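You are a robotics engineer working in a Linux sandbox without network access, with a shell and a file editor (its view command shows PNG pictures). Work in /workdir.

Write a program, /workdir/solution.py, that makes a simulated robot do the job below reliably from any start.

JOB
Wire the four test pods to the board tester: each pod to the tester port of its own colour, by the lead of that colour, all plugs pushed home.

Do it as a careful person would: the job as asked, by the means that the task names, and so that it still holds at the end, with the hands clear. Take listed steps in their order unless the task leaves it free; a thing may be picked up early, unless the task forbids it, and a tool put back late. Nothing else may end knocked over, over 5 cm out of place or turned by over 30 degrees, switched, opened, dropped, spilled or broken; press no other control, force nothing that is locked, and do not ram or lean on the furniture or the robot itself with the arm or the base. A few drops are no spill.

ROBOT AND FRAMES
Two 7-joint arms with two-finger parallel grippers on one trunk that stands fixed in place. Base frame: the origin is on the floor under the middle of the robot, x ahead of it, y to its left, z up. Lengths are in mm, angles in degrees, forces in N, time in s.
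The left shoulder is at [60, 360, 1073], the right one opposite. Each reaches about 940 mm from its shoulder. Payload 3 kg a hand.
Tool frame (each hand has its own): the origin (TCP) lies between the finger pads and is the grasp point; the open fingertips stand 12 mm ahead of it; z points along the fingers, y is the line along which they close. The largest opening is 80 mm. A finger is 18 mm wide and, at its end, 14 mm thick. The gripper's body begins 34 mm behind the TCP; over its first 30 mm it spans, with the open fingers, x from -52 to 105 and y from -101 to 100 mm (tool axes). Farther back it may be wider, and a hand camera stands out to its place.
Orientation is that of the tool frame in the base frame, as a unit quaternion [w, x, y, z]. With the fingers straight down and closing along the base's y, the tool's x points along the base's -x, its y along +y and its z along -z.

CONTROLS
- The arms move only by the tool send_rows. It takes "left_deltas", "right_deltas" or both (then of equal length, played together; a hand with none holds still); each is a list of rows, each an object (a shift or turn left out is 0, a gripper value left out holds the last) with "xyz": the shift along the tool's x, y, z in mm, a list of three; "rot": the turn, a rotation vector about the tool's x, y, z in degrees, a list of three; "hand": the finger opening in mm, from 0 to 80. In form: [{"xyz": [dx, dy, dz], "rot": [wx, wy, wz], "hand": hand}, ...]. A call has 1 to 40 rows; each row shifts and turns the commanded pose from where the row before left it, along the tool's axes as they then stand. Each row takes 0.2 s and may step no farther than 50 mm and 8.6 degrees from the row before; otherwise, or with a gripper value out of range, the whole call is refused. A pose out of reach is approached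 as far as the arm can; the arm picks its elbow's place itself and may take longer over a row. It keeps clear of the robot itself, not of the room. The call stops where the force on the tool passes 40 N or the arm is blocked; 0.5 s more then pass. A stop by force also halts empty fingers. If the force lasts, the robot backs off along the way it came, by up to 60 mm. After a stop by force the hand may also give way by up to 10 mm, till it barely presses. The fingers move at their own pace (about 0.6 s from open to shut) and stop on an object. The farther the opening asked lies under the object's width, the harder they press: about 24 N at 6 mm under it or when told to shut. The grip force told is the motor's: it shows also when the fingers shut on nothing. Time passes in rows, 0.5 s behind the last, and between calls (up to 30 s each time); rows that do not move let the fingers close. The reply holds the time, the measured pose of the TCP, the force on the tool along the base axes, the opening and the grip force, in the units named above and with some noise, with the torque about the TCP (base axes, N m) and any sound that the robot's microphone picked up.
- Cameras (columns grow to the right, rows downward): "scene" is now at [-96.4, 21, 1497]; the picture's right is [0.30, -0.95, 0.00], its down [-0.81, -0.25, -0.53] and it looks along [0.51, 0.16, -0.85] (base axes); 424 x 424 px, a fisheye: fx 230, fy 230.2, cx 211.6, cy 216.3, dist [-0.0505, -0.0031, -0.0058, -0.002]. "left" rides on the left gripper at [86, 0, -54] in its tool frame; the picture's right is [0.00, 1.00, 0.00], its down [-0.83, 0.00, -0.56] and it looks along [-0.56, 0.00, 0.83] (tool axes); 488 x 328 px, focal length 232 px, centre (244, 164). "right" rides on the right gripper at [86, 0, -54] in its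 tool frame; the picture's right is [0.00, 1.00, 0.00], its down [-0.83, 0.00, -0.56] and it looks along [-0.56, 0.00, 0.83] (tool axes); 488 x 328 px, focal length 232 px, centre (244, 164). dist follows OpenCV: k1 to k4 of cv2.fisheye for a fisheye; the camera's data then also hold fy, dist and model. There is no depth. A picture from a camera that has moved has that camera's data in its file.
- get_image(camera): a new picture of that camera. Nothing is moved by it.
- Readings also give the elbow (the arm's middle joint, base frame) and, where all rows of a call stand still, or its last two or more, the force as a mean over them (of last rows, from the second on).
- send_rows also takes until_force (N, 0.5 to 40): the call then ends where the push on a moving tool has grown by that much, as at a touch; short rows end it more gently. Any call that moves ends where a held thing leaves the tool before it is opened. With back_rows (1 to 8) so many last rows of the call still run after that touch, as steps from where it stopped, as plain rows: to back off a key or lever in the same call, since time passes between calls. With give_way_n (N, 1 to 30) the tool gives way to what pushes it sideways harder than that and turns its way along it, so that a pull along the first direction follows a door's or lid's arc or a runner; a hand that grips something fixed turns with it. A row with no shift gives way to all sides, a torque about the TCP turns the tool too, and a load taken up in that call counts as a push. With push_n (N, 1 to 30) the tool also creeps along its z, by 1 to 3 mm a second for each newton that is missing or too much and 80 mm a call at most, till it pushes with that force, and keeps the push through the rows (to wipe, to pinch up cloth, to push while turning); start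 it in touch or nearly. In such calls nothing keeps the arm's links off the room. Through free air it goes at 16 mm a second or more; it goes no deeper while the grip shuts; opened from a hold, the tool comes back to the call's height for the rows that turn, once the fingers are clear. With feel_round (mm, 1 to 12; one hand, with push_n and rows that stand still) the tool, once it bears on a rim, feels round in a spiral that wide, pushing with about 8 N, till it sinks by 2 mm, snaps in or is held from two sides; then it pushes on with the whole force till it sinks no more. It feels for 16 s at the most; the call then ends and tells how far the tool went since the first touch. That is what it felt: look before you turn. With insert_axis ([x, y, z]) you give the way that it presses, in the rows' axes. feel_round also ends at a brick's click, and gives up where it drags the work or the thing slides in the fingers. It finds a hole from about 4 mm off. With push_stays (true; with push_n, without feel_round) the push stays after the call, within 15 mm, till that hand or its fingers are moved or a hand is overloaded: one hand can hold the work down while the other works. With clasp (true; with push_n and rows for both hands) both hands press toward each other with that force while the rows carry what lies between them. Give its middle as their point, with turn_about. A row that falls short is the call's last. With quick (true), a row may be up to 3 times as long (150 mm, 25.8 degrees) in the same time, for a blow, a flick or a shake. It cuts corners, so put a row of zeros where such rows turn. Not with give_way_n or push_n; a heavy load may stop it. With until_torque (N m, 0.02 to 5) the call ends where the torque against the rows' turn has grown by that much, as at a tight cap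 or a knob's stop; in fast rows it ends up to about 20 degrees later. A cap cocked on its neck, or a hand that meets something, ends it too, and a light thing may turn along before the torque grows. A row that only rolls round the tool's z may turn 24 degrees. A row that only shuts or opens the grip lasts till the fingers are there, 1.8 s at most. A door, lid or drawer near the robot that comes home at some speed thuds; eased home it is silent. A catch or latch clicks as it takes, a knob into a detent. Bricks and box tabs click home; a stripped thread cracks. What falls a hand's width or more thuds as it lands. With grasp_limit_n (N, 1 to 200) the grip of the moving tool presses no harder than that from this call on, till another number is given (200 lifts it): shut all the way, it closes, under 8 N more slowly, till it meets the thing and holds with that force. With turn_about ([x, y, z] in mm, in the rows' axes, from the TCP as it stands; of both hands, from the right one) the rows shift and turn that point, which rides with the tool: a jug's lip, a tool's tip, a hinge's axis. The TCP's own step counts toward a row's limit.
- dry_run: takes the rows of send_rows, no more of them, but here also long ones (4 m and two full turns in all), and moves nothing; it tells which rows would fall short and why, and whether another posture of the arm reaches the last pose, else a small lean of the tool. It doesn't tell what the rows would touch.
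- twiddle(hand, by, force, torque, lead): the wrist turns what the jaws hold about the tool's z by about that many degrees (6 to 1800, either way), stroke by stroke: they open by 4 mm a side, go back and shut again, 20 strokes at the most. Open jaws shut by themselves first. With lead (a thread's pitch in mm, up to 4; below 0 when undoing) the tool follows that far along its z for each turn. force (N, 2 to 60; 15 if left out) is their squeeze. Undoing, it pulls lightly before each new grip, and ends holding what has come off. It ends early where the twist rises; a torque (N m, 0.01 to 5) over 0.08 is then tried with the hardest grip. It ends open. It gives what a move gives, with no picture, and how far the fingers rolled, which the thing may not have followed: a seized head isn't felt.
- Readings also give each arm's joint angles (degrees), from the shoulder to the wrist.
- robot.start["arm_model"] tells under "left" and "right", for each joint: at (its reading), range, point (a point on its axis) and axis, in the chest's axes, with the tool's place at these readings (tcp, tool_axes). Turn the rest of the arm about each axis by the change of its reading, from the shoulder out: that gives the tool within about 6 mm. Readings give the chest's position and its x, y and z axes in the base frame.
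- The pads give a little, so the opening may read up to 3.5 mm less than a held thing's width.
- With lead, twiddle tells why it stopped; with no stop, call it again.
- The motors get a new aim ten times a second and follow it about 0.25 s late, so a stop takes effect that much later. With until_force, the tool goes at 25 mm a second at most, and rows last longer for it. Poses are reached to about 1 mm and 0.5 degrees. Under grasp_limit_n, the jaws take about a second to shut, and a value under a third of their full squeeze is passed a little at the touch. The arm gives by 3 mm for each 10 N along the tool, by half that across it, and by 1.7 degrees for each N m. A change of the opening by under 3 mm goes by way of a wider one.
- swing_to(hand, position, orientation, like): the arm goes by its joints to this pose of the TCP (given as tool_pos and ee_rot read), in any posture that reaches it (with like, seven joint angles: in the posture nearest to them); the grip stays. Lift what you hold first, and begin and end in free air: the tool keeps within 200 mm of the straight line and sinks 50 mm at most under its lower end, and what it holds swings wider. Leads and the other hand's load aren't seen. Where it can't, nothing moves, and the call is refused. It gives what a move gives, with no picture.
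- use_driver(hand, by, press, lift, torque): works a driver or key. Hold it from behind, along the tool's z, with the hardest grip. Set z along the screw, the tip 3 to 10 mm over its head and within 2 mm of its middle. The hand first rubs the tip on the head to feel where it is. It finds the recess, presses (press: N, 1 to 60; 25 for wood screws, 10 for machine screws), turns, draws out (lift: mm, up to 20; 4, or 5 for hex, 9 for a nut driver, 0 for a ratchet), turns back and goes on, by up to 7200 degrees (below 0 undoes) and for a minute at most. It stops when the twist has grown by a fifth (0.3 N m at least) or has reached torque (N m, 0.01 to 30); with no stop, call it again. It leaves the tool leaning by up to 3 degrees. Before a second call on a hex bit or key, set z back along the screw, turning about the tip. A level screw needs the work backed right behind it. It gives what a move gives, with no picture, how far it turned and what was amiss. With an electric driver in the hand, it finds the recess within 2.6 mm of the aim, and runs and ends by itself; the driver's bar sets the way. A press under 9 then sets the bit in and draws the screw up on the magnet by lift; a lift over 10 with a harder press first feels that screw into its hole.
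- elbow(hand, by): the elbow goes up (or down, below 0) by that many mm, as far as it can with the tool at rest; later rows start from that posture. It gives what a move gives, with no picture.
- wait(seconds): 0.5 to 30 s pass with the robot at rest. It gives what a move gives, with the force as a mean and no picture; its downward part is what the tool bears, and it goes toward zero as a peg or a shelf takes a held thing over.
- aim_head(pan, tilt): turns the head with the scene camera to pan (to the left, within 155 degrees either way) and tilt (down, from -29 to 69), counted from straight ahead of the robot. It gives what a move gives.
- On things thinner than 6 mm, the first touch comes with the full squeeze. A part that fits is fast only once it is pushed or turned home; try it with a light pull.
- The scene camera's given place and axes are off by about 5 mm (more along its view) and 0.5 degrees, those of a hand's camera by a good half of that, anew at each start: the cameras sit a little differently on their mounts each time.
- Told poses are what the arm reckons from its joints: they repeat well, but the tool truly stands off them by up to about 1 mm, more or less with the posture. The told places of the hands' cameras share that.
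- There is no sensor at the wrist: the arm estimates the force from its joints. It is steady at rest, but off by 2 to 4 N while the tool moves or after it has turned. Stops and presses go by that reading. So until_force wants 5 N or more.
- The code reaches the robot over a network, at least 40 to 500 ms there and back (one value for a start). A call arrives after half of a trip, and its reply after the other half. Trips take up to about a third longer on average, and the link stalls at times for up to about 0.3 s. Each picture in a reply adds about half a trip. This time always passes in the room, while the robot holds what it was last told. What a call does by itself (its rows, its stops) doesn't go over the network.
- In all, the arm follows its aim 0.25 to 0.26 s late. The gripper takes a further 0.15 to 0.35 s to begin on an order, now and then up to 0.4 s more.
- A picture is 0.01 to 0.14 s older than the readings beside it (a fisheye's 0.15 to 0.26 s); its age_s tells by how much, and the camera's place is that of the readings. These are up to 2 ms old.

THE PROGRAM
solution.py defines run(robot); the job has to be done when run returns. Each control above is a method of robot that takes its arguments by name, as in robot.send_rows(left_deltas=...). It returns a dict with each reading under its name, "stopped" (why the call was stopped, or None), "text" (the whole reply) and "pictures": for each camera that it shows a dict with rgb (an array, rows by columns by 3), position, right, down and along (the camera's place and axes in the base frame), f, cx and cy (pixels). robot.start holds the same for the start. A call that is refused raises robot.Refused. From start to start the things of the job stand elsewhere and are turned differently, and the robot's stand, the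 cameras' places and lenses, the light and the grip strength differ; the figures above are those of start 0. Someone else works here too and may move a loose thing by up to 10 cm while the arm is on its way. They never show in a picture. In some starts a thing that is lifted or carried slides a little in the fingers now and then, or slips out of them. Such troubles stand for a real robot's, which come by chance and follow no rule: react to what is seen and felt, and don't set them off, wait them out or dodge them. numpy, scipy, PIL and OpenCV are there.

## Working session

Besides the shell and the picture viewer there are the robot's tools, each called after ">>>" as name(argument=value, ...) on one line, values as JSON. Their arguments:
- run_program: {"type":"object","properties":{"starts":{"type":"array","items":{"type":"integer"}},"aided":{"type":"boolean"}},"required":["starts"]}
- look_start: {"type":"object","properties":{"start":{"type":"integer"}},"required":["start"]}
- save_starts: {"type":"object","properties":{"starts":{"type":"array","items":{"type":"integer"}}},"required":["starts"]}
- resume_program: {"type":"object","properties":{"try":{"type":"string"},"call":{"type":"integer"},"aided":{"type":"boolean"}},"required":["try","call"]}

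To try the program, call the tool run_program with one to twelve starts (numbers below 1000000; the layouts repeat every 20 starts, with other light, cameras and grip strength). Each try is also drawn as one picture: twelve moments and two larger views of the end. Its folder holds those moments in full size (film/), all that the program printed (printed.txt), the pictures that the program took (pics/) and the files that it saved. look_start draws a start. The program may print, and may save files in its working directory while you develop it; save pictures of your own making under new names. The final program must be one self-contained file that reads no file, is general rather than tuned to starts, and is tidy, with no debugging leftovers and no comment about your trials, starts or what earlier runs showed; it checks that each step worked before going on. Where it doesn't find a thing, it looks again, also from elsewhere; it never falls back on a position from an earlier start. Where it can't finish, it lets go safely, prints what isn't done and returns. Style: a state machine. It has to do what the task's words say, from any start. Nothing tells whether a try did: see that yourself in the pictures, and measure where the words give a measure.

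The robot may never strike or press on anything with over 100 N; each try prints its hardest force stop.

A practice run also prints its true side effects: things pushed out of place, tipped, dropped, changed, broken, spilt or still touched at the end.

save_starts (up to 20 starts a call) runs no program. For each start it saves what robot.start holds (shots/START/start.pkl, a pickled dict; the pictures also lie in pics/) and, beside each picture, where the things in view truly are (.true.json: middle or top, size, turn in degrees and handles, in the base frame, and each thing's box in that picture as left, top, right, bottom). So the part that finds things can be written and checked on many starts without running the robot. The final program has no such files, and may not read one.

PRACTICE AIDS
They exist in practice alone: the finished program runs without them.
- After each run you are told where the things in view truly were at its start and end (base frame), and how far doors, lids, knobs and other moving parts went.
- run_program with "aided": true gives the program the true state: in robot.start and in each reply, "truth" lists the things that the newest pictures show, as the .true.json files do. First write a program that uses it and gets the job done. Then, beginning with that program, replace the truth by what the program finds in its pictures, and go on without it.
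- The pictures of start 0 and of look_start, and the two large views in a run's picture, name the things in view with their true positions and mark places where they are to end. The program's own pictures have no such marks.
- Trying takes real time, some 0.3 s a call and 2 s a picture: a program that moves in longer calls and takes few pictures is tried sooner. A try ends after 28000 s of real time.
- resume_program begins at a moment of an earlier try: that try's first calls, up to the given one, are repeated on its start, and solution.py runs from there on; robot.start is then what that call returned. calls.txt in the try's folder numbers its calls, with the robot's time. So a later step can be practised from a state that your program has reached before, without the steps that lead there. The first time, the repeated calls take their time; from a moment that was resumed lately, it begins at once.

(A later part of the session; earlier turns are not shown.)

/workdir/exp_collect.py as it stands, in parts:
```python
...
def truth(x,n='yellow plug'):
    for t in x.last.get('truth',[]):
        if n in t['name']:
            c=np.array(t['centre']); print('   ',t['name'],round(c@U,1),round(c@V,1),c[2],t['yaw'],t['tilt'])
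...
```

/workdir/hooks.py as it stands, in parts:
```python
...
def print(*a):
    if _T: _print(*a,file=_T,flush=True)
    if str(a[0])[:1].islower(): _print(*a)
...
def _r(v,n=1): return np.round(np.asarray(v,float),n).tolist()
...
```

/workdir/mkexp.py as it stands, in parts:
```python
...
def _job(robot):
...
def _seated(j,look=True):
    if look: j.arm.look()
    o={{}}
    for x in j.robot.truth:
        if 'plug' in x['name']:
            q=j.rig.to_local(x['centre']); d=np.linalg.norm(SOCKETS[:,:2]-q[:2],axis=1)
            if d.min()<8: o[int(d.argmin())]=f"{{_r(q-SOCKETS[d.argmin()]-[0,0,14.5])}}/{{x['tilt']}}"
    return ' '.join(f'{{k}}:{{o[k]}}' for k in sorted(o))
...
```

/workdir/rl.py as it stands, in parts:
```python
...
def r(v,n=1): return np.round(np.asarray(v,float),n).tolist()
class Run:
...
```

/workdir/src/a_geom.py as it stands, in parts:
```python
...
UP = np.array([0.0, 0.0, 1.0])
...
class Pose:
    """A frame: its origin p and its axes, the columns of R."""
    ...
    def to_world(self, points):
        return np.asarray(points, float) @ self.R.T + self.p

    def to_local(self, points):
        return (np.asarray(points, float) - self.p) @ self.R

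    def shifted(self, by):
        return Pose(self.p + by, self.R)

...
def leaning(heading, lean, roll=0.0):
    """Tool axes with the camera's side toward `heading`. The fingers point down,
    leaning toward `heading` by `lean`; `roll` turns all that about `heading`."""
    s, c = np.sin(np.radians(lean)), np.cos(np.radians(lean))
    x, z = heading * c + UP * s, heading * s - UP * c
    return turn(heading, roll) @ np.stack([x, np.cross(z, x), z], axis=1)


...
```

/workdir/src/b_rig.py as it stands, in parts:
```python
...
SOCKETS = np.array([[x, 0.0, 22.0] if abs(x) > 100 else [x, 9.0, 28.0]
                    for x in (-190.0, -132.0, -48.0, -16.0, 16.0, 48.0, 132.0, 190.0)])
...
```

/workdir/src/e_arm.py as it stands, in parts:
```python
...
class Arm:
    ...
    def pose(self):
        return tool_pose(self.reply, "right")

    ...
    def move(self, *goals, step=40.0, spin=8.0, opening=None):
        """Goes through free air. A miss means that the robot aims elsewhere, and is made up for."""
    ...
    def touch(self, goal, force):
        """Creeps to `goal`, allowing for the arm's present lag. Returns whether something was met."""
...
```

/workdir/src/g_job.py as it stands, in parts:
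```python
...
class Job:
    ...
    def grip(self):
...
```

>>> resume_program(try="018_start2", call=83, aided=true)

```text
start 2: the program ran to its end; ended at 180 s after 21 calls; force stops 0; side effects: none; picture: runs/032_start2/film.png
truly, at the start (base frame, mm): white lead middle [591.0, -129.0, 763.0]; white plug middle [447.0, -41.0, 765.0], turned -127.0 degrees; white plug middle [735.0, -219.0, 765.0], turned -118.0 degrees; red lead middle [534.0, -77.0, 764.0]; red plug middle [422.0, 49.0, 765.0], turned -136.0 degrees; red plug middle [647.0, -203.0, 765.0], turned -138.0 degrees; yellow lead middle [546.0, -36.0, 763.0]; yellow plug middle [432.0, 90.0, 765.0], turned -138.0 degrees; yellow plug middle [665.0, -157.0, 765.0], turned -133.0 degrees; blue lead middle [573.0, -9.0, 763.0]; blue plug middle [458.0, 117.0, 765.0], turned -138.0 degrees; blue plug middle [687.0, -135.0, 765.0], turned -138.0 degrees; hand brush middle [721.0, 198.0, 799.0], turned 143.0 degrees
truly, at the end (base frame, mm): white plug middle [450.0, -42.0, 765.0], turned -126.0 degrees; red lead middle [521.0, -92.0, 764.0]; red plug middle [403.0, 25.0, 765.0], turned -121.0 degrees; yellow lead middle [519.0, -58.0, 763.0]; yellow plug middle [392.0, 51.0, 765.0], turned -123.0 degrees; blue lead middle [668.0, 5.0, 879.0]; blue plug middle [595.0, 62.0, 803.0], turned -45.0 degrees; hand brush middle [721.0, 198.0, 799.0], turned 143.0 degrees
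met False [-0.0, 0.5, 0.2] [-0.7, -1.4, 0.9] [-0.7, 0.4, 1.1]
dragged False [157.5, -98.0, 21.2] [-0.5, 2.8, -0.8] ([157.2, -112.3, 4.8], -136.0, 90)
dragged False [158.1, -118.7, 21.5] [-0.2, -0.1, 1.3] ([152.9, -132.1, 5.8], -136.0, 90)
dragged False [158.5, -139.1, 22.0] [0.6, 0.2, -0.8] ([150.8, -152.6, 5.8], -139.0, 91)
met False [0.6, 0.1, 0.9] [0.2, -1.4, -0.4] [-0.4, -0.5, 0.2]
dragged False [-182.0, -85.1, 18.3] [0.1, 0.1, 0.4] ([-182.9, -101.7, 4.8], -134.0, 90)
dragged False [-181.0, -103.6, 18.3] [1.0, 0.3, -0.5] ([-182.9, -120.1, 4.8], -132.0, 90)
dragged False [-180.2, -122.6, 17.6] [-1.6, -0.4, -0.3] ([-183.6, -142.0, 4.8], -123.0, 90)
after [([-183.6, -142.0, 4.8], -123.0, 90)] 2:[0.1, 0.3, 0.3]/1
```

```bash
cd /workdir
cat > e4.py <<'E'
def exp(robot):
    j=_job(robot); a=j.arm; rig=j.rig; front=-rig.R[:,1]
    a.grip(19.6)
    back=a.aim.shifted(30*front+3*UP); a.move(back,step=10.); a.move(back.shifted(40*front+30*UP))
    print('released',_seated(j))
    for s in (3,5,4,2):
        R=rig.R@leaning(-Y,-50.0)
        tool=Pose(rig.to_world(SOCKETS[s])+28.5*UP-R@np.array([9.0,0,12.3]),R)
        a.move(tool.shifted(35*front+12*UP),opening=21.0)
        a.move(tool.shifted(20*front+5*UP),tool.shifted(5*UP),step=10.)
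        print('in  ',_seated(j))
        a.grip(8.5)
        print('shut',a.opening,_seated(j))
        met=a.touch(tool.shifted(-12*UP),12.0)
        print('met',met,_r((a.pose.p-tool.p)@rig.R),_r(np.array(a.reply['right_contact_force'])@rig.R),a.reply.get('heard'))
        a.move(tool.shifted(4*UP),opening=13.0)
        a.move(tool.shifted(35*front+8*UP),step=10.)
        print('out ',_seated(j))
E
python3 mkexp.py 018_start1 e4.py
```

```text
(no output)
```

>>> resume_program(try="022_start1", call=212, aided=true)

```text
start 1: the program ran to its end; ended at 384 s after 40 calls; force stops 0; side effects: none; picture: runs/033_start1/film.png
truly, at the start (base frame, mm): white lead middle [558.0, -59.0, 763.0]; white plug middle [693.0, -164.0, 765.0], turned -128.0 degrees; red lead middle [500.0, 24.0, 763.0]; red plug middle [611.0, -106.0, 769.0], turned -142.0 degrees; yellow lead middle [582.0, 14.0, 763.0]; yellow plug middle [711.0, -97.0, 765.0], turned -131.0 degrees; blue lead middle [500.0, 122.0, 763.0]; blue plug middle [627.0, 8.0, 765.0], turned -132.0 degrees; hand brush middle [686.0, 304.0, 799.0], turned 143.0 degrees; scorched mouse shell middle [905.0, -14.0, 774.0], turned 107.0 degrees
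truly, at the end (base frame, mm): white lead middle [656.0, 21.0, 805.0]; white plug middle [605.0, 123.0, 803.0], turned -46.0 degrees; red lead middle [533.0, 227.0, 873.0]; red plug middle [453.0, 262.0, 796.0], turned -45.0 degrees; red plug middle [583.0, 146.0, 802.0], turned 135.0 degrees; yellow lead middle [579.0, 180.0, 874.0]; yellow plug middle [494.0, 221.0, 796.0], turned -45.0 degrees; yellow plug middle [629.0, 101.0, 804.0], turned 135.0 degrees; blue lead middle [635.0, 120.0, 875.0]; blue plug middle [560.0, 168.0, 803.0], turned -47.0 degrees; blue plug middle [681.0, 35.0, 797.0], turned 135.0 degrees; hand brush middle [686.0, 304.0, 799.0], turned 143.0 degrees; scorched mouse shell middle [905.0, -14.0, 774.0], turned 107.0 degrees
released 0:[0.9, -1.0, -0.6]/1 1:[0.9, -1.0, -0.6]/0 2:[0.4, -0.1, 0.4]/2 3:[-2.7, -0.8, 1.4]/10 4:[0.7, -0.8, -0.6]/0 5:[4.1, -0.8, 1.4]/10 6:[0.7, -0.3, 0.4]/0
in   0:[0.9, -1.0, -0.6]/1 1:[0.9, -1.0, -0.6]/0 2:[0.4, -0.1, 0.4]/2 3:[-2.7, -0.8, 1.4]/9 4:[0.7, -0.8, -0.6]/0 5:[4.1, -0.8, 1.4]/10 6:[0.7, -0.3, 0.4]/0
shut 8.7 0:[0.9, -1.0, -0.6]/0 1:[0.9, -1.0, -0.6]/0 2:[0.4, -0.1, 0.4]/2 3:[0.2, -0.8, 1.4]/3 4:[0.7, -0.8, -0.6]/0 5:[4.1, -0.8, 1.4]/10 6:[0.7, -0.3, 0.4]/0
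met True [0.5, 0.8, -0.3] [1.6, -1.7, 0.6] None
out  0:[0.9, -1.0, -0.6]/0 1:[0.9, -1.0, -0.6]/0 2:[0.4, -0.1, 0.4]/2 3:[0.9, -0.1, -0.6]/0 4:[0.7, -0.8, -0.6]/0 5:[4.1, -0.8, 1.4]/10 6:[0.7, -0.3, 0.4]/0
in   0:[0.9, -1.0, -0.6]/0 1:[0.9, -1.0, -0.6]/0 2:[0.4, -0.1, 0.4]/2 3:[0.9, -0.1, -0.6]/0 4:[0.7, -0.8, -0.6]/0 5:[3.3, 4.1, 1.4]/15 6:[0.7, -0.3, 0.4]/0
shut 9.0 0:[0.9, -1.0, -0.6]/0 1:[0.9, -1.0, -0.6]/0 2:[0.4, -0.1, 0.4]/2 3:[0.9, -0.1, -0.6]/0 4:[0.7, -0.8, -0.6]/0 5:[1.9, 4.1, 1.4]/13 6:[0.7, -0.3, 0.4]/0
met True [-0.6, 0.4, 0.2] [-0.6, -4.1, 3.1] None
out  0:[0.9, -1.0, -0.6]/0 1:[0.9, -1.0, -0.6]/0 2:[0.4, -0.1, 0.4]/2 3:[0.9, -0.1, -0.6]/0 4:[0.7, -0.8, -0.6]/0 5:[1.2, 0.6, 1.4]/5 6:[0.7, -0.3, 0.4]/0
in   0:[0.9, -1.0, -0.6]/0 1:[0.9, -1.0, -0.6]/0 2:[0.4, -0.1, 0.4]/2 3:[0.9, -0.1, -0.6]/0 4:[0.7, -0.8, -0.6]/0 5:[1.2, 0.6, 1.4]/5 6:[0.7, -0.3, 0.4]/0
shut 7.8 0:[0.9, -1.0, -0.6]/0 1:[0.9, -1.0, -0.6]/0 2:[0.4, -0.1, 0.4]/2 3:[0.9, -0.1, -0.6]/0 4:[0.7, -0.8, 0.4]/1 5:[1.2, 0.6, 1.4]/5 6:[0.7, -0.3, 0.4]/0
met True [0.7, 1.1, -0.6] [-1.2, -1.8, 4.1] None
out  0:[0.9, -1.0, -0.6]/0 1:[0.9, -1.0, -0.6]/0 2:[0.4, -0.1, 0.4]/2 3:[0.9, -0.1, -0.6]/0 4:[0.7, -0.8, 0.4]/1 5:[1.2, 0.6, 1.4]/5 6:[0.7, -0.3, 0.4]/0
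in   0:[0.9, -1.0, -0.6]/0 1:[0.9, -1.0, -0.6]/0 2:[0.4, -0.1, 0.4]/2 3:[0.9, -0.1, -0.6]/0 4:[0.7, -0.8, 0.4]/1 5:[1.2, 0.6, 1.4]/5 6:[0.7, -0.3, 0.4]/0
shut 7.8 0:[0.9, -1.0, -0.6]/0 1:[0.9, -1.0, -0.6]/0 2:[0.4, -0.1, 0.4]/2 3:[0.9, -0.1, -0.6]/0 4:[0.7, -0.8, 0.4]/1 5:[1.2, 0.6, 1.4]/5 6:[0.7, -0.3, 0.4]/0
met True [1.0, 1.6, -0.3] [-1.4, -1.4, 1.2] None
out  0:[0.9, -1.0, -0.6]/0 1:[0.9, -1.0, -0.6]/0 2:[1.1, -0.8, 0.4]/0 3:[0.9, -0.1, -0.6]/0 4:[0.7, -0.8, 0.4]/1 5:[1.2, 0.6, 1.4]/5 6:[0.7, -0.3, 0.4]/0
```

```bash
cd /workdir
cat > t1.py <<'E'
from rl import *
for n in ('018_start1','018_start3','018_start4','018_start5','018_start7','018_start2'):
    R=Run(n); seen={}
    for k in range(1,len(R.truth)):
        for t in R.truth[k]:
            if 'lead' in t['name']:
                c=R.rig.to_local(t['corners']); seen[t['name']]=(r(R.rig.to_local(t['centre']),0),r(c.min(0)[:2],0),r(c.max(0)[:2],0),t['top_z']-760)
    print(n); 
    for k,v in seen.items():
        if v[3]>20: print('  ',k,v)
E
python3 t1.py
```

```text
018_start1
   white lead ([114.0, 4.0, 70.0], [17.0, 1.0], [192.0, 10.0], 108.0)
   red lead ([-116.0, 32.0, 114.0], [-189.0, -1.0], [-21.0, 46.0], 144.0)
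   yellow lead ([-35.0, 24.0, 113.0], [-132.0, -0.0], [60.0, 19.0], 138.0)
   blue lead ([39.0, 27.0, 115.0], [-48.0, -0.0], [134.0, 34.0], 145.0)
018_start3
   white lead ([104.0, 22.0, 120.0], [14.0, -1.0], [192.0, 12.0], 157.0)
   red lead ([-104.0, 28.0, 113.0], [-189.0, -0.0], [-15.0, 31.0], 137.0)
   yellow lead ([22.0, -38.0, 33.0], [-60.0, -96.0], [50.0, 29.0], 91.0)
018_start4
   yellow lead ([20.0, -6.0, 49.0], [-43.0, -74.0], [47.0, 49.0], 105.0)
   blue lead ([40.0, 20.0, 120.0], [-50.0, 2.0], [131.0, 12.0], 155.0)
018_start5
   white lead ([106.0, 23.0, 120.0], [16.0, 1.0], [192.0, 16.0], 158.0)
   red lead ([-106.0, 33.0, 110.0], [-190.0, 0.0], [-15.0, 36.0], 132.0)
018_start7
   red lead ([-77.0, 2.0, 69.0], [-189.0, -2.0], [-14.0, 30.0], 97.0)
   yellow lead ([-41.0, 23.0, 118.0], [-132.0, -1.0], [50.0, 17.0], 155.0)
018_start2
   blue lead ([43.0, 24.0, 118.0], [-48.0, 1.0], [133.0, 15.0], 151.0)
```

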